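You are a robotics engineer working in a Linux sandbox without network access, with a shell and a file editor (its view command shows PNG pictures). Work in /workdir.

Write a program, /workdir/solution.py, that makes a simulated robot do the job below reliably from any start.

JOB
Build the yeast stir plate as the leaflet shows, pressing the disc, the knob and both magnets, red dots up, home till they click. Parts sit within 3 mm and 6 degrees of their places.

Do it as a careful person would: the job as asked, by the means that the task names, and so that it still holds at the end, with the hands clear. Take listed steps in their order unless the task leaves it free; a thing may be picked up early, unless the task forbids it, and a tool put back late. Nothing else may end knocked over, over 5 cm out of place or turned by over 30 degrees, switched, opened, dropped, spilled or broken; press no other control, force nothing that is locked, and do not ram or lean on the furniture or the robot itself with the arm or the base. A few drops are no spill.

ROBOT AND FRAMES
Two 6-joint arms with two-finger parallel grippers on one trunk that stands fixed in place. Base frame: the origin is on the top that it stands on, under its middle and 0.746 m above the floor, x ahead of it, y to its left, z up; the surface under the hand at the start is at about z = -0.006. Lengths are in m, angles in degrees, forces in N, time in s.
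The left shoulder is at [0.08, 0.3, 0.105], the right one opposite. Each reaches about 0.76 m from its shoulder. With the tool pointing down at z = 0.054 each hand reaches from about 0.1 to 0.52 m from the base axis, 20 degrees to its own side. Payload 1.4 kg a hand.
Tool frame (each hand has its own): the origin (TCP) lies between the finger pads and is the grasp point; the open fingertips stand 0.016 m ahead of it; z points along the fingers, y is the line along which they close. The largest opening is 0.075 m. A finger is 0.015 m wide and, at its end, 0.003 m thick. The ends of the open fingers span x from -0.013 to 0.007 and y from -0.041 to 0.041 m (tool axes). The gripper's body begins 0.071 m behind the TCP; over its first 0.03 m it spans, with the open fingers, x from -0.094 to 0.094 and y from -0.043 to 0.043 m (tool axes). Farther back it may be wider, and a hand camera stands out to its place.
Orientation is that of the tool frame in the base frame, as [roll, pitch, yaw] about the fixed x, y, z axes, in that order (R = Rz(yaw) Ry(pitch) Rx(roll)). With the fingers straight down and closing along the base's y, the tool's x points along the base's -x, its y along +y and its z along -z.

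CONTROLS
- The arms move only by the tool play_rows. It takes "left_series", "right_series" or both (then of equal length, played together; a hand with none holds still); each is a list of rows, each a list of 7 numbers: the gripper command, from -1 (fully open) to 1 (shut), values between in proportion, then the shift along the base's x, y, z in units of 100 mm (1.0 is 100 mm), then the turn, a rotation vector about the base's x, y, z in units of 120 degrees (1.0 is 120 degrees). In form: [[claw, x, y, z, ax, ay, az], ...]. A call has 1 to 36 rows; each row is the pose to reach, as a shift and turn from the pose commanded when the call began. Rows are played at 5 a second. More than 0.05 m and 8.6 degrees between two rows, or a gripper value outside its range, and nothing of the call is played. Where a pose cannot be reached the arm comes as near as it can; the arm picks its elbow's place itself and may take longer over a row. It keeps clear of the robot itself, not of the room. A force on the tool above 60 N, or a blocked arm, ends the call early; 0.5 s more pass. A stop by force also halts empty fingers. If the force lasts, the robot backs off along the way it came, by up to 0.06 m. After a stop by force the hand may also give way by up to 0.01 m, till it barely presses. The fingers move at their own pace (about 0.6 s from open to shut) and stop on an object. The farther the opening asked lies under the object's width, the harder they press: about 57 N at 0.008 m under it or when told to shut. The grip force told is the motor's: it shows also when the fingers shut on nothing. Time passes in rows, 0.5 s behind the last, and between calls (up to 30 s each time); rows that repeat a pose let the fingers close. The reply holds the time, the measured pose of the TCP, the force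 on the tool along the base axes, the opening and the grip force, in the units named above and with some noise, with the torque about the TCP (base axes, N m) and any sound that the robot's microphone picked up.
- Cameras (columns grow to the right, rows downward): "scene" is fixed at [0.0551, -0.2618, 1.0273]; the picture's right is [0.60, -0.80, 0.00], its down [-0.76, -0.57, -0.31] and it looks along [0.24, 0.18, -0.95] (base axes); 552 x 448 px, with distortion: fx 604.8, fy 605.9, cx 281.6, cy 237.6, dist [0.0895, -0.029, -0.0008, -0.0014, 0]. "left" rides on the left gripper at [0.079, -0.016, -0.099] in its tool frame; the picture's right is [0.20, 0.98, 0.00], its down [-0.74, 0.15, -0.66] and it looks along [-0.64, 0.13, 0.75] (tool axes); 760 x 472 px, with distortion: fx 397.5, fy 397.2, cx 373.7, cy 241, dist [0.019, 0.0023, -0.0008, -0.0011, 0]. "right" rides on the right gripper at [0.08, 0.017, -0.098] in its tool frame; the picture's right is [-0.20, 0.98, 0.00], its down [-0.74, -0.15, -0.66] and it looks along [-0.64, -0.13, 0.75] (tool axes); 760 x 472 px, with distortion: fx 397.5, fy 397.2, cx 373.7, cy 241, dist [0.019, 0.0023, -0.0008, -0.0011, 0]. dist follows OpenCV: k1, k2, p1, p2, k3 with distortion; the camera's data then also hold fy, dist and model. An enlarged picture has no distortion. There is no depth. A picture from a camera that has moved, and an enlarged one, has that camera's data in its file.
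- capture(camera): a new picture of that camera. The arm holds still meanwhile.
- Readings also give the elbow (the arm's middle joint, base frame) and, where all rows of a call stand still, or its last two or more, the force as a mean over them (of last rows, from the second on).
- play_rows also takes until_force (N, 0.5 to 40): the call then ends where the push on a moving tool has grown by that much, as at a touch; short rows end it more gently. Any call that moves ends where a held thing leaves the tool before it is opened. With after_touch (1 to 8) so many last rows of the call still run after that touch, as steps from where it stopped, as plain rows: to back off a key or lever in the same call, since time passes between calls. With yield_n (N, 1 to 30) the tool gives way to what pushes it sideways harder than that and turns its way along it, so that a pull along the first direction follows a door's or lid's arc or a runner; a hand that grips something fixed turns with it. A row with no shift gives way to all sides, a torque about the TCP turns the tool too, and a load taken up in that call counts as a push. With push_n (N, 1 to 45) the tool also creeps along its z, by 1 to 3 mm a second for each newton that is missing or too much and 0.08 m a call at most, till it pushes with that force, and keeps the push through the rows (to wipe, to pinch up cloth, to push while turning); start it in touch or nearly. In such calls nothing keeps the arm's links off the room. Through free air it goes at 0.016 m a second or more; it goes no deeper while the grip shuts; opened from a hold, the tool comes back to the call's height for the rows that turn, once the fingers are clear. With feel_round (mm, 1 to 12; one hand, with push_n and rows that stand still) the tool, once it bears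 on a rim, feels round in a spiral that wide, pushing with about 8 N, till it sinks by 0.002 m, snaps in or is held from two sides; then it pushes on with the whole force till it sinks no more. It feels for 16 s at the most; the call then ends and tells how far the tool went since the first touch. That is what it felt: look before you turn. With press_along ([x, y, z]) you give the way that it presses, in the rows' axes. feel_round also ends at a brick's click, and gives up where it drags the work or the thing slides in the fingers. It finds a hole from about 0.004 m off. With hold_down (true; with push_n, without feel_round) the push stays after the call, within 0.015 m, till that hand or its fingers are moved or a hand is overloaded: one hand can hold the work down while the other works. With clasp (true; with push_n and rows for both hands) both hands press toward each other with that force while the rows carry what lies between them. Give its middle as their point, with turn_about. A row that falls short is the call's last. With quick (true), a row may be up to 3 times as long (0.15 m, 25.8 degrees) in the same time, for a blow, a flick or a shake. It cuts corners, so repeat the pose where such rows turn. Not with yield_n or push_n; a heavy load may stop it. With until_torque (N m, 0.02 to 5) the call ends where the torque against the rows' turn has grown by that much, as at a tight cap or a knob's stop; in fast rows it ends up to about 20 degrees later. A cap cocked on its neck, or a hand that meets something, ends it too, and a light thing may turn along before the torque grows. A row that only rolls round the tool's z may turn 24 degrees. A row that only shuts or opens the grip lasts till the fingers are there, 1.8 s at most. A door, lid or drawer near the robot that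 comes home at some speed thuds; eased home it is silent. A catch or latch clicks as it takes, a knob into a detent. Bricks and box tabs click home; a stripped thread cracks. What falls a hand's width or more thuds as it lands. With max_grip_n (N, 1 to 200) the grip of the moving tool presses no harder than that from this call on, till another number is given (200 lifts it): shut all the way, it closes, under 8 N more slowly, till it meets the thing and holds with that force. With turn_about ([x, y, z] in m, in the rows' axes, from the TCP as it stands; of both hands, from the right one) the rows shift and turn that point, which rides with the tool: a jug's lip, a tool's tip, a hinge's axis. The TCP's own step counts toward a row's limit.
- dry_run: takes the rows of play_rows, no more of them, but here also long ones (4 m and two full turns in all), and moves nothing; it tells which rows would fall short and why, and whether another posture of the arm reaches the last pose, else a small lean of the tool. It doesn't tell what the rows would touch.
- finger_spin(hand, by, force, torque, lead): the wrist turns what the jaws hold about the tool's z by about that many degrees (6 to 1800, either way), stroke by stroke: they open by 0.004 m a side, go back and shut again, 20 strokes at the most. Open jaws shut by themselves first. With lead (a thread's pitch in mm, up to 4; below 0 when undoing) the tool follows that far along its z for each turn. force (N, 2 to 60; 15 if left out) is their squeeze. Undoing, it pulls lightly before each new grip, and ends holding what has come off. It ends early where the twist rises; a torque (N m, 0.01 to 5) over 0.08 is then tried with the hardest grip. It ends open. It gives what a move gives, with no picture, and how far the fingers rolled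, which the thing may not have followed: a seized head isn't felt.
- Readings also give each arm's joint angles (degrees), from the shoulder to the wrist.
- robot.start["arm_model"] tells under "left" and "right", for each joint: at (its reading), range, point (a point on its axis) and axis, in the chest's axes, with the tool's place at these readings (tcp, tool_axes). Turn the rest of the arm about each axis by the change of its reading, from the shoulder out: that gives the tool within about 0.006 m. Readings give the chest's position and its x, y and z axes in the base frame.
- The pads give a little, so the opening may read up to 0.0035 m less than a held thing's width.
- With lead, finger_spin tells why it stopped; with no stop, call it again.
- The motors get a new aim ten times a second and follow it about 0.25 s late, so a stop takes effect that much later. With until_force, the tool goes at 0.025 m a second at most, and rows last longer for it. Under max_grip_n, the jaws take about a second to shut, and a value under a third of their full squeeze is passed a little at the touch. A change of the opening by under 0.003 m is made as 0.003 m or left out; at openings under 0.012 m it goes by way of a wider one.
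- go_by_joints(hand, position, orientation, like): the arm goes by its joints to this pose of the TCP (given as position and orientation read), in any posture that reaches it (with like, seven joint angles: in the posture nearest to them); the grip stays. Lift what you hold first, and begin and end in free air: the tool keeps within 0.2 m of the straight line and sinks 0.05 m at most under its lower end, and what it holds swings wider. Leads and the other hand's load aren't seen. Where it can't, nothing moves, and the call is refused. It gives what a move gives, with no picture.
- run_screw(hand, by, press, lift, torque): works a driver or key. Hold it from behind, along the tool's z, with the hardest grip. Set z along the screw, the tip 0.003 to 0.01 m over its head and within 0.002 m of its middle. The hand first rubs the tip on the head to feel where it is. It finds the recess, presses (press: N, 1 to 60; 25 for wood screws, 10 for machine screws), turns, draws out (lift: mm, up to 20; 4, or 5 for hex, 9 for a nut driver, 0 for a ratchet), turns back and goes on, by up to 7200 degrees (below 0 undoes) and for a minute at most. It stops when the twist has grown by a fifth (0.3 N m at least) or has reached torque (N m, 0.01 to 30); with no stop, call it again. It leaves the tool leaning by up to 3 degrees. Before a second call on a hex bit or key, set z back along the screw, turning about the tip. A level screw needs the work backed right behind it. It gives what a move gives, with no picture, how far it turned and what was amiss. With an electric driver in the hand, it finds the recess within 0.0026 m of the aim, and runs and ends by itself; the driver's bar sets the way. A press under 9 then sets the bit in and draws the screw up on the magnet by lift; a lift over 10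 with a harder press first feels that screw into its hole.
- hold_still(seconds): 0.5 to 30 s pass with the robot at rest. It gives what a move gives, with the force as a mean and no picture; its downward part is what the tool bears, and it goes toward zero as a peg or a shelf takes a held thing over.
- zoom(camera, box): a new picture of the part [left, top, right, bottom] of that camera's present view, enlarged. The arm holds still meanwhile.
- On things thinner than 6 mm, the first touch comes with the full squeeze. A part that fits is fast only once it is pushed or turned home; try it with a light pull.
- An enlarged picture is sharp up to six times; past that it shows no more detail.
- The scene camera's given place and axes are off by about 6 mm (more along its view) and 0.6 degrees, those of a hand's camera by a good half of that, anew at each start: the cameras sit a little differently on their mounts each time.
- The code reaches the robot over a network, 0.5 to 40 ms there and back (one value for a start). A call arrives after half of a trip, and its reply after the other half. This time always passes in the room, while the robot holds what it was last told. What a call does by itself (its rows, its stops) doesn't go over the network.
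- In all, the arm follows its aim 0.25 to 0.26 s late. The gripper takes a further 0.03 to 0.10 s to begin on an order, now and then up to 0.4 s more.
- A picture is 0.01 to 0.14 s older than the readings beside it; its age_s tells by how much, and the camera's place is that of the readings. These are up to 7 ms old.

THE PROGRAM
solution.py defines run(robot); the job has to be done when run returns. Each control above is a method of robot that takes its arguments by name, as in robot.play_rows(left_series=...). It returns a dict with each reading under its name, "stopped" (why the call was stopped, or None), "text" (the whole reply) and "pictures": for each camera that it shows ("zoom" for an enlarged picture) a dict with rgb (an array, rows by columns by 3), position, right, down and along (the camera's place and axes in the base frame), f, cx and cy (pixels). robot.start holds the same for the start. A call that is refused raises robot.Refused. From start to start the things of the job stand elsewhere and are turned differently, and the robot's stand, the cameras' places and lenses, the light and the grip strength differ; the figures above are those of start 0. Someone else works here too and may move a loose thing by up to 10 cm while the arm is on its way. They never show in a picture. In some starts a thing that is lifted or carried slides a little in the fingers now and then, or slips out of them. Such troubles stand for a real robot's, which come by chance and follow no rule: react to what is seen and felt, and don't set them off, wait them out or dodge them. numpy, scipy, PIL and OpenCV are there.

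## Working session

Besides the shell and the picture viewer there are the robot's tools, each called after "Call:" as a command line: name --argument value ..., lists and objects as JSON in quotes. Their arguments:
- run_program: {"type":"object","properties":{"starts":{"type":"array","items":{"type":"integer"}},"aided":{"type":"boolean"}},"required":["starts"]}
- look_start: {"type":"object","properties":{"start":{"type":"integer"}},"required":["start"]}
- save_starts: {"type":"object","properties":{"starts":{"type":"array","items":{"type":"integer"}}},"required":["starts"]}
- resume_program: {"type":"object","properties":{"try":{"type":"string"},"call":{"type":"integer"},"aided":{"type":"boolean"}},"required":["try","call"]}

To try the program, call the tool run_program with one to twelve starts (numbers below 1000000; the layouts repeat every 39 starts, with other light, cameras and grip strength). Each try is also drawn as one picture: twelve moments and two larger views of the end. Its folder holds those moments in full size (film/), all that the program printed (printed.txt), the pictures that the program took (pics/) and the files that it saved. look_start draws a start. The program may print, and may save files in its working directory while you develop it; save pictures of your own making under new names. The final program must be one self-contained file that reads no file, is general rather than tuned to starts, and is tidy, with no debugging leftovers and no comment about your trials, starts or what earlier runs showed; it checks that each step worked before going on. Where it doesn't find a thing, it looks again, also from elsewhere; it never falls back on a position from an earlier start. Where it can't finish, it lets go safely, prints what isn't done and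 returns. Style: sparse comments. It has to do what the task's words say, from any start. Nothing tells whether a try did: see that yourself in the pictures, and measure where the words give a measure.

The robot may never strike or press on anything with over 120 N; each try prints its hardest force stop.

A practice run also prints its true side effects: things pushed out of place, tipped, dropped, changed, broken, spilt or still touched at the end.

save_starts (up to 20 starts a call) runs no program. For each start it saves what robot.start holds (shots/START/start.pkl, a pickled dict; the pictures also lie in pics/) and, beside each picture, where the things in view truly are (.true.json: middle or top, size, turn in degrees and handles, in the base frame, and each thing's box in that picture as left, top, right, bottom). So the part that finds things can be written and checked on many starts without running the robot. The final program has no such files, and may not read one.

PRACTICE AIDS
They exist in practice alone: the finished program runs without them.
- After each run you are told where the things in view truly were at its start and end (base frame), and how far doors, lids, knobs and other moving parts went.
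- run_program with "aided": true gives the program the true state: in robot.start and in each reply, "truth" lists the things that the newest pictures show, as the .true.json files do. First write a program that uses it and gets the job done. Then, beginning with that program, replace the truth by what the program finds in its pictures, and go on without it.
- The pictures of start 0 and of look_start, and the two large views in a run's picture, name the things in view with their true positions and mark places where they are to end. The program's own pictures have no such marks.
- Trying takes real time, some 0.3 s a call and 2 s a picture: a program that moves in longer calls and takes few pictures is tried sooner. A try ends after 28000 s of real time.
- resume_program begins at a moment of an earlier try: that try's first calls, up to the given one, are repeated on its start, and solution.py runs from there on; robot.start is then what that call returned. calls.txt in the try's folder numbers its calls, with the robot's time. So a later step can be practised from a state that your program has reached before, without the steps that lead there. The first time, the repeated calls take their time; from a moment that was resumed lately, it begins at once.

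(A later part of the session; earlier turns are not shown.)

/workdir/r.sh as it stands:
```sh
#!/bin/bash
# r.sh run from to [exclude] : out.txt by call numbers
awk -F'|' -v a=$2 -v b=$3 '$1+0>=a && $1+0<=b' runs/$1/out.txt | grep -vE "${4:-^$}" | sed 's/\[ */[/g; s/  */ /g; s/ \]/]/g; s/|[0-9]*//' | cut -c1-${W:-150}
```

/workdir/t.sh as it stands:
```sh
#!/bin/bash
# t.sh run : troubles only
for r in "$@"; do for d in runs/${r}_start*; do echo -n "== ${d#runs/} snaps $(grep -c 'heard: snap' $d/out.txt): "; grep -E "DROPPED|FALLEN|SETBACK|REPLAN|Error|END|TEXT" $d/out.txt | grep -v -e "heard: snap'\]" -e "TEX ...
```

Call:
run_program --starts '[25,171,174,175,176,177,178,179,180,181,182,64]'

```text
start 25: the program ran to its end; ended at 560 s after 520 calls; force stops 0; side effects: none; picture: runs/049_start25/film.png
truly, at the start (base frame, m): stir plate case middle [0.383, -0.315, 0.023], turned -176.0 degrees; speed board middle [0.415, -0.052, 0.022], turned -52.0 degrees; fan middle [0.291, -0.171, 0.009], turned 133.0 degrees; stir plate top middle [0.532, -0.496, 0.007], turned -146.0 degrees; magnet disc middle [0.263, 0.092, 0.003], turned -132.0 degrees; magnet middle [0.407, -0.144, 0.003], turned -117.0 degrees; magnet middle [0.39, 0.024, 0.003], turned -83.0 degrees; speed knob middle [0.581, -0.332, 0.007], turned 115.0 degrees; slotted block middle [0.415, -0.052, 0.005], turned -52.0 degrees; leaflet middle [0.612, 0.017, 0.125], turned -47.0 degrees
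truly, at the end (base frame, m): stir plate case middle [0.383, -0.315, 0.023], turned -176.0 degrees; speed board middle [0.387, -0.391, 0.022], turned -176.0 degrees; fan middle [0.384, -0.342, 0.02], turned -86.0 degrees; stir plate top middle [0.385, -0.341, 0.054], turned -176.0 degrees; magnet disc middle [0.384, -0.342, 0.033], turned -176.0 degrees; magnet middle [0.399, -0.341, 0.041], turned -68.0 degrees; magnet middle [0.369, -0.343, 0.041], turned -15.0 degrees; speed knob middle [0.378, -0.245, 0.039], turned 134.0 degrees; slotted block middle [0.415, -0.052, 0.005], turned -53.0 degrees
The stir plate is built.

start 171: the program ran to its end; ended at 551 s after 491 calls; force stops 0; side effects: none; picture: runs/049_start171/film.png
truly, at the start (base frame, m): stir plate case middle [0.16, -0.021, 0.023], turned 153.0 degrees; speed board middle [0.353, 0.043, 0.021], turned -109.0 degrees; fan middle [0.417, -0.071, 0.009], turned 165.0 degrees; stir plate top middle [0.252, -0.263, 0.007], turned 127.0 degrees; magnet disc middle [0.251, 0.187, 0.003], turned -17.0 degrees; magnet middle [0.215, 0.121, 0.003], turned 120.0 degrees; magnet middle [0.342, -0.048, 0.003], turned -82.0 degrees; speed knob middle [0.461, -0.328, 0.007], turned 72.0 degrees; slotted block middle [0.353, 0.043, 0.005], turned -109.0 degrees; leaflet middle [0.585, -0.083, 0.123], turned -90.0 degrees; dried wort tub middle [0.73, 0.543, 0.068], turned -98.0 degrees
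truly, at the end (base frame, m): stir plate case middle [0.16, -0.021, 0.023], turned 153.0 degrees; speed board middle [0.128, -0.086, 0.021], turned 154.0 degrees; fan middle [0.148, -0.043, 0.019], turned 153.0 degrees; stir plate top middle [0.149, -0.043, 0.052], turned -27.0 degrees; magnet middle [0.161, -0.05, 0.04], turned -116.0 degrees; speed knob middle [0.191, 0.04, 0.038], turned -161.0 degrees; slotted block middle [0.352, 0.043, 0.005], turned -109.0 degrees
The stir plate is built.

start 174: the program ran to its end; ended at 774 s after 694 calls; force stops 0; side effects: none; picture: runs/049_start174/film.png
truly, at the start (base frame, m): stir plate case middle [0.489, 0.08, 0.02], turned 10.0 degrees; speed board middle [0.342, 0.041, 0.019], turned -16.0 degrees; fan middle [0.31, -0.095, 0.006], turned -117.0 degrees; stir plate top middle [0.68, -0.094, 0.004], turned 77.0 degrees; magnet disc middle [0.225, 0.118, 0.0], turned -31.0 degrees; magnet middle [0.471, -0.059, 0.0], turned 7.0 degrees; magnet middle [0.215, -0.12, 0.0], turned 106.0 degrees; speed knob middle [0.727, 0.043, 0.003], turned -145.0 degrees; slotted block middle [0.342, 0.041, 0.002], turned -16.0 degrees; leaflet middle [0.576, 0.346, 0.117], turned 1.0 degrees
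truly, at the end (base frame, m): stir plate case middle [0.408, 0.137, 0.02], turned 70.0 degrees; stir plate top middle [0.383, 0.147, 0.05], turned 160.0 degrees; speed knob middle [0.474, 0.113, 0.035], turned -68.0 degrees; slotted block middle [0.342, 0.041, 0.002], turned -16.0 degrees; leaflet middle [0.576, 0.346, 0.117], turned 1.0 degrees
The stir plate is built.

start 175: the program ran to its end; ended at 604 s after 519 calls; force stops 0; side effects: none; picture: runs/049_start175/film.png
truly, at the start (base frame, m): stir plate case middle [0.285, -0.205, 0.019], turned -74.0 degrees; speed board middle [0.285, -0.035, 0.018], turned -39.0 degrees; fan middle [0.181, -0.066, 0.006], turned -175.0 degrees; stir plate top middle [0.378, -0.397, 0.005], turned -178.0 degrees; magnet disc middle [0.131, 0.106, 0.001], turned 84.0 degrees; magnet middle [0.391, 0.009, 0.001], turned 156.0 degrees; magnet middle [0.291, 0.22, 0.001], turned 10.0 degrees; speed knob middle [0.464, -0.272, 0.004], turned -94.0 degrees; leaflet middle [0.586, -0.087, 0.127], turned -70.0 degrees; slotted block middle [0.285, -0.035, 0.003], turned -39.0 degrees; dried wort tub middle [0.552, 0.667, 0.071], turned -80.0 degrees
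truly, at the end (base frame, m): stir plate case middle [0.285, -0.205, 0.019], turned -74.0 degrees; stir plate top middle [0.307, -0.198, 0.047], turned 106.0 degrees; magnet disc middle [0.308, -0.198, 0.028], turned 107.0 degrees; speed knob middle [0.224, -0.223, 0.033], turned 115.0 degrees; slotted block middle [0.285, -0.035, 0.003], turned -39.0 degrees
The stir plate is built.

start 176: the program ran to its end; ended at 527 s after 489 calls; force stops 0; side effects: none; picture: runs/049_start176/film.png
truly, at the start (base frame, m): stir plate case middle [0.235, -0.156, 0.022], turned -82.0 degrees; speed board middle [0.285, 0.028, 0.021], turned -52.0 degrees; fan middle [0.132, 0.113, 0.009], turned -145.0 degrees; stir plate top middle [0.358, -0.415, 0.008], turned -153.0 degrees; magnet disc middle [0.289, 0.125, 0.004], turned -92.0 degrees; magnet middle [0.273, -0.284, 0.004], turned -37.0 degrees; magnet middle [0.237, 0.115, 0.004], turned 81.0 degrees; speed knob middle [0.442, -0.146, 0.007], turned -130.0 degrees; leaflet middle [0.612, -0.073, 0.136], turned -84.0 degrees; slotted block middle [0.285, 0.028, 0.006], turned -52.0 degrees; dried wort tub middle [0.573, 0.573, 0.072], turned -80.0 degrees
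truly, at the end (base frame, m): stir plate case middle [0.184, -0.104, 0.022], turned -82.0 degrees; speed board middle [0.254, -0.096, 0.021], turned 97.0 degrees; stir plate top middle [0.208, -0.101, 0.05], turned -82.0 degrees; magnet middle [0.206, -0.087, 0.038], turned 97.0 degrees; speed knob middle [0.12, -0.113, 0.037], turned 156.0 degrees; slotted block middle [0.283, 0.027, 0.006], turned -53.0 degrees
The stir plate is built.

start 177: the program ran to its end; ended at 666 s after 599 calls; force stops 0; side effects: none; picture: runs/049_start177/film.png
truly, at the start (base frame, m): stir plate case middle [0.309, -0.168, 0.022], turned -49.0 degrees; speed board middle [0.301, 0.062, 0.021], turned -36.0 degrees; fan middle [0.113, -0.01, 0.008], turned 108.0 degrees; stir plate top middle [0.464, -0.34, 0.007], turned 83.0 degrees; magnet disc middle [0.192, 0.122, 0.003], turned 110.0 degrees; magnet middle [0.328, 0.149, 0.003], turned -167.0 degrees; magnet middle [0.397, -0.03, 0.003], turned 178.0 degrees; speed knob middle [0.657, -0.357, 0.006], turned 143.0 degrees; slotted block middle [0.301, 0.062, 0.005], turned -36.0 degrees; leaflet middle [0.61, -0.054, 0.137], turned -66.0 degrees
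truly, at the end (base frame, m): stir plate case middle [0.309, -0.168, 0.022], turned -50.0 degrees; speed board middle [0.363, -0.123, 0.021], turned 130.0 degrees; fan middle [0.327, -0.152, 0.018], turned 130.0 degrees; stir plate top middle [0.327, -0.152, 0.05], turned 130.0 degrees; speed knob middle [0.258, -0.211, 0.036], turned 22.0 degrees; slotted block middle [0.3, 0.062, 0.005], turned -36.0 degrees
The stir plate is built.

start 178: the program ran to its end; ended at 661 s after 623 calls; force stops 0; side effects: none; picture: runs/049_start178/film.png
truly, at the start (base frame, m): stir plate case middle [0.321, -0.171, 0.021], turned -52.0 degrees; speed board middle [0.194, -0.013, 0.02], turned -52.0 degrees; fan middle [0.29, 0.176, 0.006], turned -154.0 degrees; stir plate top middle [0.425, -0.405, 0.005], turned -178.0 degrees; magnet disc middle [0.298, 0.024, 0.0], turned 106.0 degrees; magnet middle [0.16, -0.183, 0.0], turned -85.0 degrees; magnet middle [0.191, -0.098, 0.0], turned 15.0 degrees; leaflet middle [0.567, -0.008, 0.122], turned -37.0 degrees; slotted block middle [0.194, -0.013, 0.002], turned -52.0 degrees
truly, at the end (base frame, m): stir plate case middle [0.321, -0.171, 0.021], turned -52.0 degrees; speed board middle [0.382, -0.124, 0.02], turned -52.0 degrees; fan middle [0.342, -0.154, 0.017], turned 128.0 degrees; stir plate top middle [0.342, -0.155, 0.052], turned -141.0 degrees; magnet disc middle [0.342, -0.154, 0.03], turned -52.0 degrees; speed knob middle [0.265, -0.216, 0.037], turned 129.0 degrees; slotted block middle [0.194, -0.013, 0.002], turned -52.0 degrees
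The stir plate is built.

start 179: the program ran to its end; ended at 618 s after 553 calls; force stops 0; side effects: none; picture: runs/049_start179/film.png
truly, at the start (base frame, m): stir plate case middle [0.33, -0.169, 0.025], turned -96.0 degrees; speed board middle [0.396, 0.017, 0.024], turned -82.0 degrees; fan middle [0.462, 0.218, 0.011], turned 37.0 degrees; stir plate top middle [0.377, -0.525, 0.009], turned 96.0 degrees; magnet disc middle [0.318, 0.062, 0.005], turned -113.0 degrees; magnet middle [0.376, 0.198, 0.005], turned 115.0 degrees; magnet middle [0.394, 0.119, 0.005], turned -20.0 degrees; speed knob middle [0.245, -0.308, 0.009], turned -15.0 degrees; leaflet middle [0.584, -0.216, 0.127], turned -116.0 degrees; slotted block middle [0.396, 0.017, 0.007], turned -82.0 degrees; dried wort tub middle [0.817, 0.418, 0.07], turned -104.0 degrees
truly, at the end (base frame, m): stir plate case middle [0.33, -0.169, 0.025], turned -96.0 degrees; stir plate top middle [0.355, -0.172, 0.055], turned -96.0 degrees; speed knob middle [0.261, -0.162, 0.04], turned -124.0 degrees; leaflet middle [0.584, -0.216, 0.127], turned -116.0 degrees
The stir plate is built.

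start 180: the program ran to its end; ended at 618 s after 545 calls; force stops 0; side effects: none; picture: runs/049_start180/film.png
truly, at the start (base frame, m): stir plate case middle [0.168, -0.068, 0.018], turned 165.0 degrees; speed board middle [0.316, 0.123, 0.017], turned -109.0 degrees; fan middle [0.282, 0.288, 0.004], turned -43.0 degrees; stir plate top middle [0.305, -0.358, 0.002], turned -12.0 degrees; magnet disc middle [0.128, 0.104, -0.002], turned -42.0 degrees; magnet middle [0.446, 0.148, -0.002], turned -33.0 degrees; magnet middle [0.354, -0.163, -0.002], turned 105.0 degrees; speed knob middle [0.27, -0.166, 0.001], turned -76.0 degrees; slotted block middle [0.316, 0.123, 0.0], turned -109.0 degrees; leaflet middle [0.591, -0.059, 0.135], turned -103.0 degrees
truly, at the end (base frame, m): stir plate case middle [0.168, -0.068, 0.018], turned 165.0 degrees; stir plate top middle [0.161, -0.093, 0.048], turned 75.0 degrees; magnet middle [0.146, -0.088, 0.035], turned 166.0 degrees; speed knob middle [0.186, -0.001, 0.033], turned 46.0 degrees; slotted block middle [0.316, 0.123, 0.0], turned -109.0 degrees
The stir plate is built.

start 181: the program ran to its end; ended at 588 s after 592 calls; force stops 0; side effects: none; picture: runs/049_start181/film.png
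truly, at the start (base frame, m): stir plate case middle [0.383, -0.315, 0.023], turned -176.0 degrees; speed board middle [0.415, -0.052, 0.022], turned -52.0 degrees; fan middle [0.291, -0.171, 0.009], turned 133.0 degrees; stir plate top middle [0.532, -0.496, 0.007], turned -146.0 degrees; magnet disc middle [0.263, 0.092, 0.003], turned -132.0 degrees; magnet middle [0.407, -0.144, 0.003], turned -117.0 degrees; speed knob middle [0.581, -0.332, 0.007], turned 115.0 degrees; slotted block middle [0.415, -0.052, 0.005], turned -52.0 degrees; dried wort tub middle [0.257, 0.537, 0.067], turned -50.0 degrees; leaflet middle [0.612, 0.017, 0.125], turned -47.0 degrees
truly, at the end (base frame, m): stir plate case middle [0.383, -0.315, 0.023], turned -176.0 degrees; speed board middle [0.389, -0.39, 0.022], turned -176.0 degrees; fan middle [0.385, -0.341, 0.02], turned -86.0 degrees; stir plate top middle [0.385, -0.341, 0.054], turned 4.0 degrees; magnet middle [0.4, -0.34, 0.041], turned -72.0 degrees; magnet middle [0.37, -0.342, 0.041], turned -13.0 degrees; speed knob middle [0.378, -0.245, 0.039], turned 123.0 degrees; dried wort tub middle [0.257, 0.537, 0.067], turned -50.0 degrees; slotted block middle [0.416, -0.052, 0.005], turned -52.0 degrees
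The stir plate is built.

start 182: the program ran to its end; ended at 540 s after 541 calls; force stops 0; side effects: none; picture: runs/049_start182/film.png
truly, at the start (base frame, m): stir plate case middle [0.199, -0.053, 0.014], turned -74.0 degrees; speed board middle [0.287, 0.134, 0.013], turned -101.0 degrees; fan middle [0.084, 0.144, 0.001], turned -144.0 degrees; stir plate top middle [0.283, -0.249, 0.0], turned -179.0 degrees; magnet disc middle [0.28, 0.283, -0.004], turned -24.0 degrees; magnet middle [0.436, 0.06, -0.004], turned -139.0 degrees; magnet middle [0.35, 0.05, -0.004], turned 178.0 degrees; speed knob middle [0.314, -0.35, -0.001], turned -107.0 degrees; slotted block middle [0.287, 0.134, -0.002], turned -101.0 degrees; leaflet middle [0.609, -0.187, 0.124], turned -95.0 degrees
truly, at the end (base frame, m): stir plate case middle [0.199, -0.053, 0.014], turned -74.0 degrees; speed board middle [0.264, -0.035, 0.013], turned -75.0 degrees; fan middle [0.221, -0.046, 0.011], turned -74.0 degrees; stir plate top middle [0.221, -0.047, 0.041], turned -164.0 degrees; magnet middle [0.225, -0.059, 0.03], turned -105.0 degrees; magnet middle [0.218, -0.033, 0.03], turned -73.0 degrees; speed knob middle [0.138, -0.07, 0.028], turned -178.0 degrees; slotted block middle [0.287, 0.134, -0.002], turned -101.0 degrees
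The stir plate is built.

start 64: the program ran to its end; ended at 815 s after 834 calls; force stops 0; side effects: none; picture: runs/049_start64/film.png
truly, at the start (base frame, m): stir plate case middle [0.383, -0.315, 0.023], turned -176.0 degrees; speed board middle [0.415, -0.052, 0.022], turned -52.0 degrees; fan middle [0.291, -0.171, 0.009], turned 133.0 degrees; stir plate top middle [0.532, -0.496, 0.007], turned -146.0 degrees; magnet disc middle [0.263, 0.092, 0.003], turned -132.0 degrees; magnet middle [0.407, -0.144, 0.003], turned -117.0 degrees; magnet middle [0.39, 0.024, 0.003], turned -83.0 degrees; speed knob middle [0.581, -0.332, 0.007], turned 115.0 degrees; slotted block middle [0.415, -0.052, 0.005], turned -52.0 degrees; dried wort tub middle [0.257, 0.537, 0.067], turned -50.0 degrees; leaflet middle [0.612, 0.017, 0.125], turned -47.0 degrees
truly, at the end (base frame, m): stir plate case middle [0.383, -0.315, 0.023], turned -176.0 degrees; speed board middle [0.387, -0.39, 0.022], turned -176.0 degrees; fan middle [0.385, -0.342, 0.02], turned -86.0 degrees; stir plate top middle [0.385, -0.341, 0.054], turned 4.0 degrees; magnet middle [0.4, -0.341, 0.041], turned -69.0 degrees; magnet middle [0.37, -0.343, 0.041], turned -9.0 degrees; speed knob middle [0.378, -0.245, 0.039], turned 0.0 degrees; dried wort tub middle [0.257, 0.537, 0.067], turned -50.0 degrees; slotted block middle [0.415, -0.052, 0.005], turned -52.0 degrees
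The stir plate is built.
```

```bash
cd /workdir; ./t.sh 049; cat src/c_shapes.py | sed -n 120,285p
```

```text
== 049_start171 snaps 4: 491 END cpu 50.019;
== 049_start174 snaps 4: 218 RP magnet ?;475 SB case ?;694 END cpu 63.871;
== 049_start175 snaps 4: 104 TEXT ['stopped in row 6 (right hand): held thing left tool; commanded pose is now meas;105 SB fan has slipped;114 FALLEN fan 0.498 405.193 1.893 2.88;229 SB magnet ?;519 END cpu 80.926;
== 049_start176 snaps 4: 305 RP no red dot is to be seen;489 END cpu 53.51;
== 049_start177 snaps 4: 337 RP magnet has moved;344 RP magnet has moved;500 TEXT ["right OOR: row 1 (row 1: arm can't take that pose from this posture; short by 0;502 TEXT ["right OOR: row 1 (row 1: arm can't take that pose from this posture; short by 0;504 TEXT ["right OOR: row 1 (row 1: arm can't take that pose from this posture; short by 0;599 END cpu 53.757;
== 049_start178 snaps 4: 103 TEXT ['right OOR: row 26 (row 26: arm would meet other arm; short by 0.009 m and 0.0 d;103 SB robot itself is in way;106 TEXT ['right OOR: row 3 (row 3: joint 4 at its end (1 is at shoulder); short by 0.004 ;147 TEXT ['right OOR: row 26 (row 26: arm would meet other arm; short by 0.008 m and 1.0 d;147 SB robot itself is in way;160 TEXT ['right OOR: row 26 (row 26: arm would meet other arm; short by 0.017 m and 3.0 d;160 SB robot itself is in way;399 TEXT ["right OOR: row 1 (row 1: arm would meet robot's body; short by 0.007 m and 0.0 ;399 SB robot itself is in way;415 RP magnet ?;623 END cpu 63.444;
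== 049_start179 snaps 4: 400 SB case ?;553 END cpu 63.293;
== 049_start180 snaps 4: 231 SB magnet ?;545 END cpu 53.547;
== 049_start181 snaps 4: 99 RP fan ?;197 RP magnet ?;410 SB case ?;427 SB case ?;592 END cpu 64.184;
== 049_start182 snaps 4: 541 END cpu 46.427;
== 049_start25 snaps 4: 520 END cpu 56.621;
== 049_start64 snaps 4: 286 SB board does not go in;637 SB case ?;654 SB case ?;834 END cpu 66.836;


def case_shape():
    out, inner, rim, floor, front, console = 64, 60.3, 49.5, 6, 114, 29
    s = Shape(4)
    s.prism(oblong(-out, out, -front, out), 0, floor)
    s.prism(oblong(-out, out, -front, -inner), 0, console)
    for a in (-1, 1):
        s.prism(oblong(a * inner, a * out, -out, out), 0, rim)
        s.prism(oblong(-out, out, a * inner, a * out), 0, rim)
        guide = oblong(a * 23, a * 32, 42.1, 52.1)
        s.prism(guide, 0, 25.8)
        s.path(guide + oblong(a * 23, a * 29, 50, 44.2), 25.8, step=2)
        s.uprights(guide, floor, 25.8, step=3)
    s.path(square(out), rim)
    s.path(square(inner), rim)
    s.path(square(inner), floor, 0.5, 6)
    s.uprights(square(inner), floor, rim, 0.5, 6)
    s.path(oblong(-out, out, -front, out), 0, 0.5)
    s.path([(-out, -out), (-out, -front), (out, -front), (out, -out)], console)
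    s.uprights([(-out, out), (out, out)], 0, rim)
    s.uprights([(-out, -out), (out, -out)], console, rim)
    s.uprights([(-out, -front), (out, -front)], 0, console)
    for x, y in square(24):  # the fan's pins
        s.cone(x, y, 0, 9.7, 4.9, 4.9, 0)
        s.ring(x, y, 9.7, 4.9, 0.5, 3)
        s.ring(x, y, floor, 4.9, 0.5, 3)
        s.cone(x, y, 9.7, 30.1, 1.95, 1.95, step=2.5)
        s.cone(x, y, 30.1, 33, 1.95, 0.7, step=1.5)
    s.cone(0, -92.1, console, 40.5, 2.9, 2.9, step=1.5)  # the knob's shaft
    s.cone(0, -92.1, 40.5, 42, 2.9, 1.9, step=1)
    s.ring(0, -92.1, 42, 1.9, step=1)
    s.ring(0, -92.1, console, 2.9, step=1.5)
    s.painted((-50, -12, 12, 50), (-106, -75, -40, 0, 35), (floor + 1, console + 1))
    return s


def fan_shape():
    half, top, hub = 30, 18, 17.5
    s = Shape(2)
    s.prism(square(half), 0, top)
    s.path(square(half), top)
    s.path(square(half), 0, 0.6)
    s.uprights(square(half), 0, top)
    for x, y in square(24):
        s.ring(x, y, top, 2.7, step=1.2)
    s.ring(0, 0, top, 28.2, 0.7, 3)
    s.cone(0, 0, 0, hub, 12.8, 12.8, 0)
    s.ring(0, 0, hub, 12.8, 0.4, 3)
    s.cone(0, 0, hub, 21.8, 2.5, 2.5, step=1)
    s.cone(0, 0, 21.8, 23.5, 2.5, 1.5, step=1)
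    s.ring(0, 0, 23.5, 1.5, step=1)
    s.painted((-27, -9, 9, 27), (-27, -9, 9, 27), (top,))
    return s


def disc_shape():
    radius, top = 24, 12
    s = Shape(2)
    s.cone(0, 0, 0, top, radius, radius)
    s.ring(0, 0, 0, radius, 0.7)
    s.ring(0, 0, top, radius)
    for a in (-1, 1):
        s.ring(a * 14.5, 0, top, 6.25, step=1.2)
    s.painted((-6, 0, 6), (-18, -9, 0, 9, 18), (top,))
    return s


def top_shape():
    half, under, face, top, ring = 64, 6.5, 8.8, 20, 28.9
    s = Shape(3)
    s.prism(square(half), under, face)
    s.path(square(half), face)
    s.path(square(half), under, 0.4, 6)
    s.cone(0, 0, face, top, ring, ring, 0.5)
    s.ring(0, 0, top, ring)
    s.ring(0, 0, top, 24.8)
    s.ring(0, 0, face, ring, 0.5)
    s.prism(square(59.5), 0, under)
    s.painted((-55, -35, 35, 55), (-55, -20, 20, 55), (face,))
    return s


def knob_shape():
    shoulder, top = 16.9, 19
    s = Shape(1.5)
    s.cone(0, 0, 0, shoulder, 13.9, 13.55)
    s.cone(0, 0, shoulder, top, 13.55, 12, 0)
    for z, radius in ((0, 13.9), (shoulder, 13.55), (top, 12)):
        s.ring(0, 0, z, radius, 0.5)
    s.ring(0, 0, 19.35, 9, step=1)
    s.painted((-5, 0, 5), (-5, 0, 5), (top,))
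    return s


MAGNET_RADIUS, MAGNET_HEIGHT, DOT_RADIUS = 6 * MM, 15 * MM, 4.5 * MM


def magnet_shape():
    s = Shape(1)
    s.cone(0, 0, 0.55, 14.4, 6, 6)
    s.cone(0, 0, 0, 15, 5.5, 5.5, 0)
    for z, radius in ((0, 5.5), (0.55, 6), (14.4, 6), (15, 5.5)):
        s.ring(0, 0, z, radius, 0.5)
    s.ring(0, 0, 15, DOT_RADIUS / MM, step=0.5)
    s.painted((-2, 0, 2), (-2, 0, 2), (15,))
    return s


def board_shape():
    sheet, top = oblong(-28.1, 28.1, -0.9, 0.9), 35.9
    s = Shape(1.5)
    s.prism(sheet, 0, top)
    s.uprights(sheet, 0, top)
    for z in (0, top):
        s.path(sheet, z)
    for a in (-1, 1):
        chip = oblong(a * 4.3, a * 13.8, -2.9, 2.9)
        s.prism(chip, 9.5, 19.4)
        s.uprights(chip, 9.5, 19.4, 0.5)
        s.path(chip, 19.4, 0.5)
        s.line((a * 28.1, -0.5, 0), (a * 28.1, 0.5, 0), 2.5, 0.35)  # seen edge-on, little else tells where it ends
    s.painted((-24, -12, 0, 12, 24), (-0.9, 0.9), (24, 30, 35))
    return s


def block_shape():
    plate, foot, top = oblong(-40, 40, -22, 22), 5.8, 16
    s = Shape(3)
    s.prism(plate, 0, foot)
    s.path(plate, 0, 0.5)
    s.path(plate, foot)
    s.path(oblong(-40, 40, -11.7, 11.7), foot, 0.5)
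    s.uprights(oblong(-40, 40, -11.7, 11.7), foot, top, 0.5)
    for a in (-1, 1):
        cheek = oblong(-40, 40, a * 1.4, a * 11.7)
        s.prism(cheek, 0, top)
        s.path(cheek, top)
    return s


def finger_shape(opening):
    s = Shape(1.5)
    for a in (-1, 1):
        def at(x, y, z):
            return x, a * (opening / 2 / MM + y), z
        s.line(at(4.8, 0.3, 16.4), at(-5.3, 0.3, 16.4), 2)
        s.line(at(-7.3, 0.3, 15.4), at(-37.7, 1.1, -22), 1, 2.5)
        s.line(at(6.8, 2.75, 14.4), at(6.8, 5.9, -3), 2)
        s.line(at(6.8, 5.3, -5), at(7, 13.7, -28), 1, 2.5)
        s.line(at(6.2, 0.9, 15.8), at(6.2, 2.1, 15.8), 4, 0.4)
        s.corners = np.vstack([s.corners, np.array([at(6.8, 0, 16.4), at(-37.7, 1.1, -22), at(6.8, 13.7, -28)]) * MM])
    return s


def stand_shape():
    s = Shape(5)
    for a in (-1, 1):
        plate = oblong(15, 105, a * 190, a * 410)
        s.prism(plate, -3, 0)
        s.path(plate, 0)
        s.cone(60, a * 300, 0, 130, 40, 60, 0)
    s.ring(0, 0, 3.6, 52, step=3)
    s.cone(0, 0, 0, 30, 47, 47, 0)
    s.cone(0, 0, 30, 600, 22, 22, 0)
    return s
```

```bash
cd /workdir && W=170 ./r.sh 049_start181 392 450 'low|press|feel' | head -90
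```

```text
402 width 60.1 60.507 [0.3 -1.19 -0.07]
403 held f146 top 0.88 n203 [0.55 -0.18 0.41] [-0.09 -0.02 0.22]
406 arrived right [-0.7 0. -1.36] [0.45 0.88 0.18]
407 held f147 top 0.92 n213 [-0.01 -0.13 -0.26] [-0.09 0.11 0.08]
408 fit f148 case 0.86 n62 0.0
408 fit f149 case 0.90 n61 0.0
408 fit f150 case 0.86 n62 0.0
409 fit f151 case 0.87 n60 0.0
409 fit f152 case 0.89 n60 0.0
409 fit f153 case 0.87 n60 0.0
410 register right
410 fit f154 case 0.23 n172 1.0
410 fit f155 case 0.32 n160 0.835
410 fit f156 case 0.16 n114 1.0
410 state s=1.048 z=-1.2 case?@369,-323 top:- fan@371,-350 block@407,-59 board@373,-398 disc@371,-349 knob@566,-343 magnet@386,-349 magnet@356,-350
410 SETBACK the case is not where it was
413 arrived right [0.98 0.34 -1.41] [-0.05 -0.02 0.02]
422 register scene
422 fit f157 case 0.72 n549 1.0
422 fit f158 block 0.88 n189 0.0
422 fit f159 knob 0.83 n115 1.0
422 state s=1.048 z=-1.2 case@369,-323 top:- fan@371,-349 block@406,-59 board@373,-398 disc@371,-349 knob@566,-343 magnet@386,-349 magnet@356,-350
422 FIT top right 1.079 23.968
423 arrived right [-2.85 -2.05 -2.34] [-0.06 0.36 -0.09]
424 held f160 top 0.93 n214 [0.01 0.03 0.13] [0.06 -0.09 -0.03]
425 fit f161 case 0.89 n65 0.0
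425 fit f162 case 0.92 n68 0.0
425 fit f163 case 0.89 n65 0.0
426 fit f164 case 0.89 n62 0.0
426 fit f165 case 0.91 n63 0.0
426 fit f166 case 0.89 n62 0.0
427 register right
427 fit f167 case 0.29 n202 0.966
427 fit f168 case 0.30 n145 0.897
427 fit f169 case 0.16 n113 1.0
427 state s=1.048 z=-1.2 case?@369,-323 top:- fan@371,-349 block@406,-59 board@373,-398 disc@371,-349 knob@566,-343 magnet@386,-349 magnet@356,-350
427 SETBACK the case is not where it was
430 arrived right [2.01 -0.68 -1.69] [-0.12 -0.09 0.22]
439 register scene
439 fit f170 case 0.72 n546 1.0
439 fit f171 block 0.89 n190 0.0
439 fit f172 knob 0.83 n113 1.0
439 state s=1.049 z=-1.2 case@369,-322 top:- fan@371,-349 block@406,-59 board@373,-398 disc@371,-349 knob@566,-343 magnet@386,-349 magnet@356,-350
439 transfer top 1 25 0.142
439 CARRY top right 0.961 [0.24 -0.1 -0.]
440 arrived right [-0.45 0.33 -1.6] [0.36 0.16 0.08]
441 held f173 top 0.90 n208 [0.04 -0.11 0.06] [-0.08 0.04 0.12]
450 released 14.493 -0.1 [-5.14 -0.35 -11.46]
```

```bash
cd /workdir && cat src/j_bench.py
```

```text
# --------------------------------------------------------------- the bench

SHAPES = {"case": case_shape(), "top": top_shape(), "fan": fan_shape(), "block": block_shape(), "board": board_shape(),
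          "disc": disc_shape(), "knob": knob_shape(), "magnet": magnet_shape()}

# colour and its height, radii of the coloured core and of a ring without it, share filled, turns to try, least score
Signs = namedtuple("Signs", "cue height core ring fill turns score")
SIGNS = {"case": Signs("slate", 25, 50, (125, 150), 1, range(0, 360, 6), 0.58),
         "top": Signs("white", 10, 45, (100, 120), 1, range(0, 90, 6), 0.6),
         "fan": Signs("black", 12, 22, (52, 66), 1, range(0, 90, 10), 0.62),
         "block": Signs("green", 28, 22, (45, 60), 0.12, range(0, 180, 10), 0.55),
         "board": Signs("green", 3, 16, (40, 50), 0.7, range(0, 360, 10), 0.55),
         "disc": Signs("orange", 10, 16, (34, 44), 1, range(0, 180, 20), 0.65),
         "knob": Signs("red", 19, 6, (14, 22), 1, range(1), 0.66),
         "magnet": Signs("glint", 8, 5, (14, 22), 0.7, range(0, 360, 10), 0.55)}

UPRIGHT = np.eye(4)
LYING = pose(EZ * MAGNET_RADIUS) @ spin(np.pi / 2, EX) @ pose(-EZ * MAGNET_HEIGHT / 2)
HEADLONG = pose(EZ * MAGNET_HEIGHT) @ spin(np.pi, EX)
IN_BLOCK = pose(EZ * 6 * MM)


def resized(T, scale):
    return pose(T[:3, 3] * scale, T[:3, :3])


class Thing:
    """Something of the kit: on a spot of the table, or carried by another thing or by an arm."""

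    def __init__(self, world, kind):
        self.world, self.kind, self.shape = world, kind, SHAPES[kind]
        self.spot, self.rest = None, UPRIGHT
        self.carrier, self.offset = None, None
        self.lost_at, self.hunches = None, []
        self.tries, self.setbacks = 0, 0
        self.missing, self.end_seen, self.clicked, self.fitted = True, False, False, False

    @property
    def T(self):
        if self.holder:
            return self.holder.T @ self.offset
        if self.carrier:
            return self.carrier.T @ resized(self.offset, self.world.scale)
        return self.world.resting(*self.world.x[self.spot], self.rest)

    @property
    def holder(self):
        return self.carrier if isinstance(self.carrier, Arm) else None

    @property
    def root(self):
        return self.carrier.root if isinstance(self.carrier, Thing) else self

    @property
    def on_table(self):
        return self.root.spot is not None

    @property
    def astray(self):
        return self.rest is not UPRIGHT and self.rest is not LYING

    def stand(self, T, rest=UPRIGHT, shift=50, turn=30):
        flat = T @ inv(resized(rest, self.world.scale))
        self.spot, self.rest = self.world.new_spot(*flat[:2, 3], yaw_of(flat), shift, turn), rest
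        self.carrier, self.missing = None, False
        self.lost_at = self.middle() if self.astray else None

    def ride(self, carrier, offset):
        self.spot, self.carrier, self.offset, self.missing = None, carrier, offset, False
        self.rest = self.rest if self.holder else UPRIGHT

    def lose(self):
        self.lost_at = self.middle()
        self.spot, self.carrier, self.missing, self.clicked = None, None, True, False

    def corners(self, T=None):
        return apply(self.T if T is None else T, self.shape.corners * self.world.scale)

    def middle(self):
        return apply(self.T, (self.shape.corners.max(0) + self.shape.corners.min(0)) * self.world.scale / 2)

    def balls(self, T=None):
        """Balls along its edges, in its carrier's frame or at the given pose."""
        edges = self.shape.samples[::1 + len(self.shape.samples) // 300, :3]
        points = np.vstack([edges, self.shape.corners[ConvexHull(self.shape.corners).vertices]]) * self.world.scale
        return np.column_stack([apply(self.offset if T is None else T, points), np.full(len(points), MM)])


class Bench:
    """The robot, its cameras, and what they have shown of the table."""

    def __init__(self, robot):
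        self.robot, self.reply, self.clicks = robot, robot.start, 0
        self.world = World(robot.start)
        self.arms = [Arm(self, hand) for hand in HANDS]
        self.things = [Thing(self.world, kind) for kind in (*SHAPES, "magnet")]
        self.case, self.top, self.fan, self.block, self.board, self.disc, self.knob, *self.magnets = self.things
        self.board.ride(self.block, IN_BLOCK)
        self.no_magnets, self.leaflet, self.leaflet_score = [], None, LEAFLET_LIKELY
        self.stand = Fixture(self.world, self.world.view("scene", robot.start["pictures"]["scene"]), UPRIGHT)
        self.lenses = {source: View(robot.start["pictures"][source]) for source in ("scene", *HANDS)}
        self.palettes = {source: Palette() for source in ("zoom", *self.lenses)}

    def take(self, reply):
        self.reply = {**self.reply, **reply}
        heard = "".join(re.findall("heard.*", reply["text"]))
        self.clicks += len(re.findall("click|snap", heard)) - heard.count("pop")
        dbg_reply(reply)  #D
        return reply

    def riders(self, thing):
        """The things that sit on this one, with their poses in its frame."""
        direct = [(other, other.offset) for other in self.things if other.carrier is thing]
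        return direct + [(upper, T @ offset) for other, T in direct for upper, offset in self.riders(other)]

    def body(self, thing, unchecked=True):
        return thing.shape.joined([(other.shape, T) for other, T in self.riders(thing) if unchecked or other.fitted])

    def obstacles(self, arm=None, without=()):
        """What stands in the way: exactly, or roughly and with more margin for an arm that travels."""
        rough = arm is not None
        found = stand_obstacles(self.stand.T)
        found += [Obstacle(self.leaflet.corners(), (30 if rough else 12) * MM), Obstacle(self.leaflet.wall(), 15 * MM)]
        for thing in self.things:
            if thing.on_table and thing not in without:
                solids = None if rough else moved_solids(thing.T, thing.shape.solids, self.world.scale)
                found.append(Obstacle(thing.corners(), 4 * MM if rough else MM, solids))
        if rough:
            found.append(Obstacle(box_corners(-2, 2, -2, 2, -1, self.world.table), 20 * MM))
            found += [Obstacle(hull, 20 * MM) for hull in arm_hulls(arm.other.hand, arm.other.joints, arm.other.width)]
        return found

    # pictures

    def view(self, source, picture, enlarged=False):
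        """A picture with the hulls of the robot and a mask of the pixels that they leave free."""
        view = self.world.view(source, picture)
        view.palette = self.palettes["zoom" if enlarged else source]
        view.hulls = mast_hulls(view.T[:3, 3]) if source == "scene" else []
        for arm in self.arms:
            own = arm.hand == source
            view.hulls += hand_hulls(arm.T, arm.width) if own else arm_hulls(arm.hand, arm.joints, arm.width)
        view.mask = open_mask(view, view.hulls)
        view.robot = [hull_planes(hull, 0.5 * MM) for hull in view.hulls]
        return view

    def cues(self, view):
        view.cues = view.cues or view.palette.cues(view)
        return view.cues

    def cue(self, view, colour):
        return lambda uv: self.cues(view)(uv)[colour]

    def overview(self, source):
        return self.view(source, self.take(self.robot.capture(camera=source))["pictures"][source])

    def close_up(self, arm, points, border=6 * MM):
        lens = self.lenses[arm.hand]
        lens.T = arm.T @ self.world.mount(arm.hand)
        uv = lens.project((points[:, None] + box_corners(-1, 1, -1, 1, 0, 0)[::2] * border).reshape(-1, 3))
        uv = np.clip(uv, 0, lens.size)
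        half = lens.size / 2 * np.clip((np.ptp(uv, axis=0) / lens.size).max(), 1 / 5, 0.95)
        middle = np.clip((uv.min(0) + uv.max(0)) / 2, half, lens.size - half)
        box = [*(middle - half).tolist(), *(middle + half).tolist()]
        return self.view(arm.hand, self.take(self.robot.zoom(camera=arm.hand, box=box))["pictures"]["zoom"], True)

    def mosaic(self):
        w, h = self.lenses["scene"].size.tolist()
        boxes = [[w * u, h * v, w * (u + 0.35), h * (v + 0.35)] for v in (0, 0.325, 0.65) for u in (0, 0.325, 0.65)]
        tiles = [self.take(self.robot.zoom(camera="scene", box=box))["pictures"]["zoom"] for box in boxes]
        return self.view("scene", stitched(tiles), True)

    def others(self, thing):
        own = [thing] + [other for other, _ in self.riders(thing)]
        return [other for other in self.things
                if other not in own and not other.root.missing and (other.on_table or other.root.carrier)]

    def blockers(self, view, thing):
        solids = view.robot + [hull_planes(self.leaflet.corners())]
        for other in self.others(thing):
            solids += moved_solids(other.T, other.shape.solids, self.world.scale)
        return solids

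    def bare_mask(self, view, thing):
        """Pixels that show the table, unless this thing is there."""
        hulls = [self.leaflet.corners()]
        if thing.missing:
            hulls += [foot.corners for foot in stand_obstacles(self.stand.T) if foot.corners[:, 2].max() < 0.2]
        points = view.on_plane(np.mgrid[:view.size[0]:4, :view.size[1]:4].T, self.world.table)
        sideways, back, _ = apply(inv(self.leaflet.T), points).transpose(2, 0, 1)
        in_front = cv2.resize(((np.abs(sideways) < 0.66) & (back < 0.07)).astype(np.uint8), view.mask.shape[::-1])
        return view.mask & in_front & open_mask(view, hulls + [other.corners() for other in self.others(thing)])

    # getting to know the cameras

    def learn_leaflet(self, view):
        place, score = find_leaflet(view, view.mask, self.world.table)
        dbg("leaflet", view.source, place, score)  #D
        score -= 0.1 * (view.source != "scene")
        if score > self.leaflet_score or score > max(self.leaflet_score - 0.1, LEAFLET_SURE):
            self.leaflet, self.leaflet_score = Leaflet(self.world, view, *place), score

    def learn_colours(self, view):
        view.palette.learn(view, view.mask, self.leaflet.corners(), self.world.table)

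    def learn_mount(self, arm, view):
        """Finds out from the fingers in its picture how a hand's camera sits."""
        fingers, tool = finger_shape(arm.width), arm.T
        shifts = level_shifts(10 * MM, MM, np.arange(-6, 7, 3) * MM) @ view.T[:3, :3].T
        fits = [fit_shape([view], fingers, T, 1, leeway(3, 0.35), anchor=tool)
                for T in [tool] + search_shape(view, fingers, [tool], 1, shifts, MM)]
        best = max(fits, key=lambda fit: fit.score)
        dbg("fingers", arm.hand, best.score, (inv(tool) @ best.T)[:3, 3] / MM)  #D
        if best.score > 0.65:
            self.note(view, best)
        return best.score > 0.65

    def learn_stand(self, view):
        """Finds out from the robot's feet in its picture how the scene camera sits."""
        fit = sight(view, stand_shape(), np.eye(4), 1, np.linalg.inv(leeway(12, 0.6))[:6, :6], view.robot)
        dbg("stand", fit.score, fit.count, fit.T[:3, 3] / MM, rotvec(fit.T[:3, :3]) / DEG)  #D
        if fit.score > 0.6 and fit.count > 60:
            self.note(view, fit)
            self.stand = Fixture(self.world, view, UPRIGHT)

    def note(self, view, fit, thing=None):
        self.world.note(view, fit, *((thing.spot, thing.rest) if thing else ()))
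        self.world.solve()
        before, view.T = view.T, self.world.camera(view.source, view.given)
        change = view.T @ inv(before)
        view.robot = moved_solids(change, view.robot)
        return view.T @ resized(inv(before) @ fit.T, self.world.scale / fit.scale)

    # finding things

    def share_in_sight(self, view, thing, T=None):
        T, shape = thing.T if T is None else T, thing.shape
        if view.focal[0] * MM < 0.6 * norm(T[:3, 3] - view.T[:3, 3]):
            return 0.0
        points = apply(T, np.vstack([shape.samples[::3, :3], shape.corners[::3]]) * self.world.scale)
        seen = view.inside(view.project(points), 4) & ((points - view.T[:3, 3]) @ view.T[:3, 2] > 0.03)
        return float((seen & ~hidden(self.blockers(view, thing), points, view.T[:3, 3])).mean())

    def convincing(self, view, thing, fit, blockers, count):
        signs, body = SIGNS[thing.kind], self.body(thing)
        paint = max(painted_share(view, self.cue(view, SIGNS[member.kind].cue), body, apply(T, member.shape.paint),
                                  fit, blockers) for member, T in [(thing, UPRIGHT)] + self.riders(thing))
        dbg_fit(self, view, thing, fit, blockers, paint)  #D
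        needed = signs.score if paint > 0.35 else signs.score + (0.2 if thing.missing else 0.12)
        return fit.score > needed and fit.count > count * min(len(thing.shape.samples), 700)

    def confirm(self, view, thing):
        """Looks for a thing of the table where it should be; returns its pose as this view shows it, or None."""
        spread = self.world.expected_spread(view, thing.spot, thing.rest)
        if thing.kind == "magnet":
            radius = float(np.clip(3 * np.sqrt(spread[0, 0] + spread[1, 1]), 8 * MM, 30 * MM))
            return self.sight_magnet(view, thing, thing.middle(), radius)
        blockers, wider = self.blockers(view, thing), 4 * spread + np.linalg.inv(leeway(3, 1))[:6, :6]
        for spread, unchecked in [(spread, True), (wider, True)] + [(spread, False)] * (thing is self.case):
            fit = sight(view, self.body(thing, unchecked), thing.T, self.world.scale, spread, blockers)
            if self.convincing(view, thing, fit, blockers, 0.1):
                break
        else:
            return None
        misfit = np.concatenate(gap(thing.T, fit.T))
        if misfit @ np.linalg.solve(spread + np.linalg.inv(leeway(1, 1))[:6, :6], misfit) > 30:
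            dbg("  shifted", thing.kind, misfit[:3] / MM, misfit[3:] / DEG)  #D
            thing.stand(fit.T, thing.rest)
        return self.accept(view, thing, fit)

    def accept(self, view, thing, fit):
        thing.missing = False
        return self.note(view, fit, thing)

    def sight_magnet(self, view, magnet, middle, radius, least=0.55):
        """Tries all the ways in which a magnet can rest near that place."""
        world, known = self.world, not magnet.missing
        rests = [(LYING, yaw) for yaw in np.radians(np.arange(0, 360, 10))]
        rests += [(rest, world.x[magnet.spot][2] if known else 0) for rest in (UPRIGHT, HEADLONG)]
        poses = [world.resting(*middle[:2], yaw, rest) for rest, yaw in rests]
        scores, rays = map(np.array, zip(*match_magnet(view, self.cues(view), self.bare_mask(view, magnet), poses,
                                                       world.scale, radius)))
        scores[-1] -= 0.1
        if known:
            scores += [(0.06 if magnet.end_seen else 0.03) * T[:3, 2] @ magnet.T[:3, 2] for T in poses]

        def by_colour(k):
            centre = apply(poses[k], EZ * world.scale * MAGNET_HEIGHT / 2)
            information = leeway(1000, 8 if k < 36 else 100)
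            information[:3, :3] += (np.eye(3) - np.outer(rays[k], rays[k])) / (0.7 * MM) ** 2
            weighted = rays[k] / np.array([radius, radius, 3 * MM]) ** 2
            place = view.T[:3, 3] + rays[k] * (weighted @ (centre - view.T[:3, 3])) / (weighted @ rays[k])
            return Fit(shifted(poses[k], place - centre), world.scale, information=information)

        def reversed_pose(T):
            pivot = pose(apply(T, EZ * world.scale * MAGNET_HEIGHT / 2))
            return pivot @ spin(np.pi) @ inv(pivot) @ T

        def likelihood(T):
            return self.dot_shown(view, T) + (0.25 * T[:3, 2] @ magnet.T[:3, 2] if known else 0)

        k, lying = int(scores.argmax()), int(scores[:36].argmax())
        fit = by_colour(k)
        dbg_magnet(self, view, middle, scores, k, poses[k], rays[k])  #D
        if view.focal[0] * MM > 3.5 * norm(middle - view.T[:3, 3]):
            starts = [(by_colour(j).T, j, 0.72) for j in (lying, (lying + 18) % 36, 36, 37)
                      if scores[j] > max(scores[k] - 0.2, 0.35)]
            if known and magnet.end_seen:
                starts.append((magnet.T, int(np.argmax([T[:3, 2] @ magnet.T[:3, 2] for T in poses])), 0.6))
            outlines = [(self.outline_magnet(view, magnet, T, rays[j]), j, needed) for T, j, needed in starts]
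            fit, k = max([(outline, j) for outline, j, needed in outlines if outline.score > needed], default=(fit, k),
                         key=lambda pair: pair[0].score + scores[pair[1]] / 2)
        if fit.score and k < 36 and likelihood(reversed_pose(fit.T)) > likelihood(fit.T):
            fit = self.outline_magnet(view, magnet, reversed_pose(fit.T), rays[k])
        if scores[k] < least and not fit.score:
            return None
        if not known or fit.T[:3, 2] @ magnet.T[:3, 2] < 0.9 or norm(gap(fit.T, magnet.T)[0]) > 7 * MM:
            magnet.stand(fit.T, rests[k][0])
            magnet.end_seen = False
        if fit.score > 0:
            magnet.end_seen |= self.dot_shown(view, fit.T) > min(self.dot_shown(view, reversed_pose(fit.T)), 0)
        return self.accept(view, magnet, fit)

    def outline_magnet(self, view, magnet, T, ray):
        """Refines a magnet's pose by its edges, which also tell its distance."""
        turns = (0, -9, 9) if abs(T[2, 2]) < 0.5 else (0,)
        stiffness = leeway(1, np.array([0.7, 0.7, 1 + turns[-1]]))
        stiffness[:3, :3] = np.linalg.inv(np.eye(3) * (2 * MM) ** 2 + np.outer(ray, ray) * (3 * MM / ray[2]) ** 2)
        pivot, blockers = pose(apply(T, 10 * MM * EZ)), self.blockers(view, magnet)
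        fits = [fit_shape([view], magnet.shape, pivot @ spin(turn * DEG) @ inv(pivot) @ T, self.world.scale, stiffness,
                          blockers, (2, 1, 0.5)) for turn in turns]
        fit = max(fits, key=lambda fit: fit.score)  #D
        dbg_fit(self, view, magnet, fit, blockers, gap(T, fit.T)[0] / MM, gap(T, fit.T)[1] / DEG)  #D
        return max(fits, key=lambda fit: fit.score)

    def dot_shown(self, view, T):
        """1 where a magnet at that pose shows its red dot, -1 where that end is plain, 0 where it is out of sight."""
        dot = apply(T, SHAPES["magnet"].paint * self.world.scale)
        facing, uv = unit(view.T[:3, 3] - dot[0]) @ T[:3, 2], view.project(dot)[None]
        if facing > 0.15 and self.cues(view)(uv)["redness"].mean() > 0.4:
            return 1
        return -int(facing > 0.35 and sample(view.mask, uv).all())

    def discover(self, view, thing):
        """Looks for a thing all over the picture."""
        world, signs, mask = self.world, SIGNS[thing.kind], self.bare_mask(view, thing)
        cue = self.cue(view, "grey" if self.top.carrier is thing else signs.cue)
        places = blobs(view, cue, mask, world.table + signs.height * MM, *signs[2:5])
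        if thing.kind == "magnet":
            a, lenience = np.arange(0, 2 * np.pi, 0.2), 0.1 * min(thing.setbacks, 2)
            for score, place in places:
                ring = view.project(place + 17 * MM * np.c_[np.cos(a), np.sin(a)] @ view.T[:3, :2].T)[None]
                around = self.cues(view)(ring)
                crowding = np.mean(np.maximum(around["glint"], around["green"]) * (0.4 + 0.6 * sample(mask, ring)))
                tried = any(norm(place - other) < 20 * MM for other in self.no_magnets)
                in_reach = any(norm(place - base) < 0.72 for base in ARM_BASE.values())
                if score > 0.5 - lenience and crowding < 0.2 + lenience and in_reach and not tried \
                        and self.sight_magnet(view, thing, place, 8 * MM, 0.62) is not None:
                    return
            return
        if view.source == "scene":
            thing.hunches = [place for _, place in places[:2]]
        shape, blockers = self.body(thing), self.blockers(view, thing)
        centre = (shape.corners.max(0) + shape.corners.min(0)) * [0.5, 0.5, 0]
        for _, place in places[:3]:
            trial = copy.copy(world)
            spread = trial.expected_spread(view, trial.new_spot(*place[:2], 0, 50, 360), UPRIGHT)
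            fit = sight(view, shape, flat_pose(*place[:2], world.table, 0), world.scale, spread, blockers,
                        (signs.core / 2 + 10) * MM + norm(centre) / 2, np.radians(signs.turns))
            if self.convincing(view, thing, fit, blockers, 0.2) and self.share_in_sight(view, thing, fit.T) > 0.6:
                thing.stand(fit.T)
                self.accept(view, thing, fit)
                return

    def discover_fallen(self, views, thing, point):
        """Looks near the point for a thing that may lie askew, overturned or on something else."""
        world, shape = self.world, self.body(thing)
        solids = [solid for other in self.others(thing)
                  for solid in moved_solids(other.T, other.shape.solids, world.scale)]
        turns = np.radians(np.arange(0, SIGNS[thing.kind].turns.stop, 15))
        rough = sight_anyhow(views, shape, point, world.scale, turns, solids)
        fit, view = max(((fit_shape([view], shape, rough.T, world.scale, leeway(2, 1.5), solids + view.robot), view)
                         for view in views), key=lambda pair: pair[0].count)
        dbg("FALLEN", thing.kind, rough.score, rough.count, np.arccos(min(fit.T[2, 2], 1)) / DEG, (fit.T[2, 3] - world.table) / MM)  #D
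        if rough.score > 0.45 and self.convincing(view, thing, fit, solids + view.robot, 0.2):
            rest = resized(inv(flat_pose(*fit.T[:2, 3], world.table, yaw_of(fit.T))) @ fit.T, 1 / world.scale)
            thing.stand(fit.T, UPRIGHT if rest[2, 2] > np.cos(3 * DEG) and rest[2, 3] < 4 * MM else rest)
            self.accept(view, thing, fit)

    def loose(self):
        return [thing for thing in self.things if not thing.carrier and thing is not self.board]

    def register(self, view):
        """Brings all that a wide picture shows into the books."""
        dbg("register", view.source)  #D
        self.learn_colours(view)
        for thing in self.loose():
            if thing.spot is not None and not (thing.missing and thing.kind == "magnet"):
                share, enough = self.share_in_sight(view, thing), 0.95 if thing.kind == "magnet" else 0.55
                if share > enough and self.confirm(view, thing) is None and share > 0.9:
                    thing.missing = True
        for thing in self.loose():
            if thing.missing:
                self.discover(view, thing)
        dbg_state(self)  #D
```

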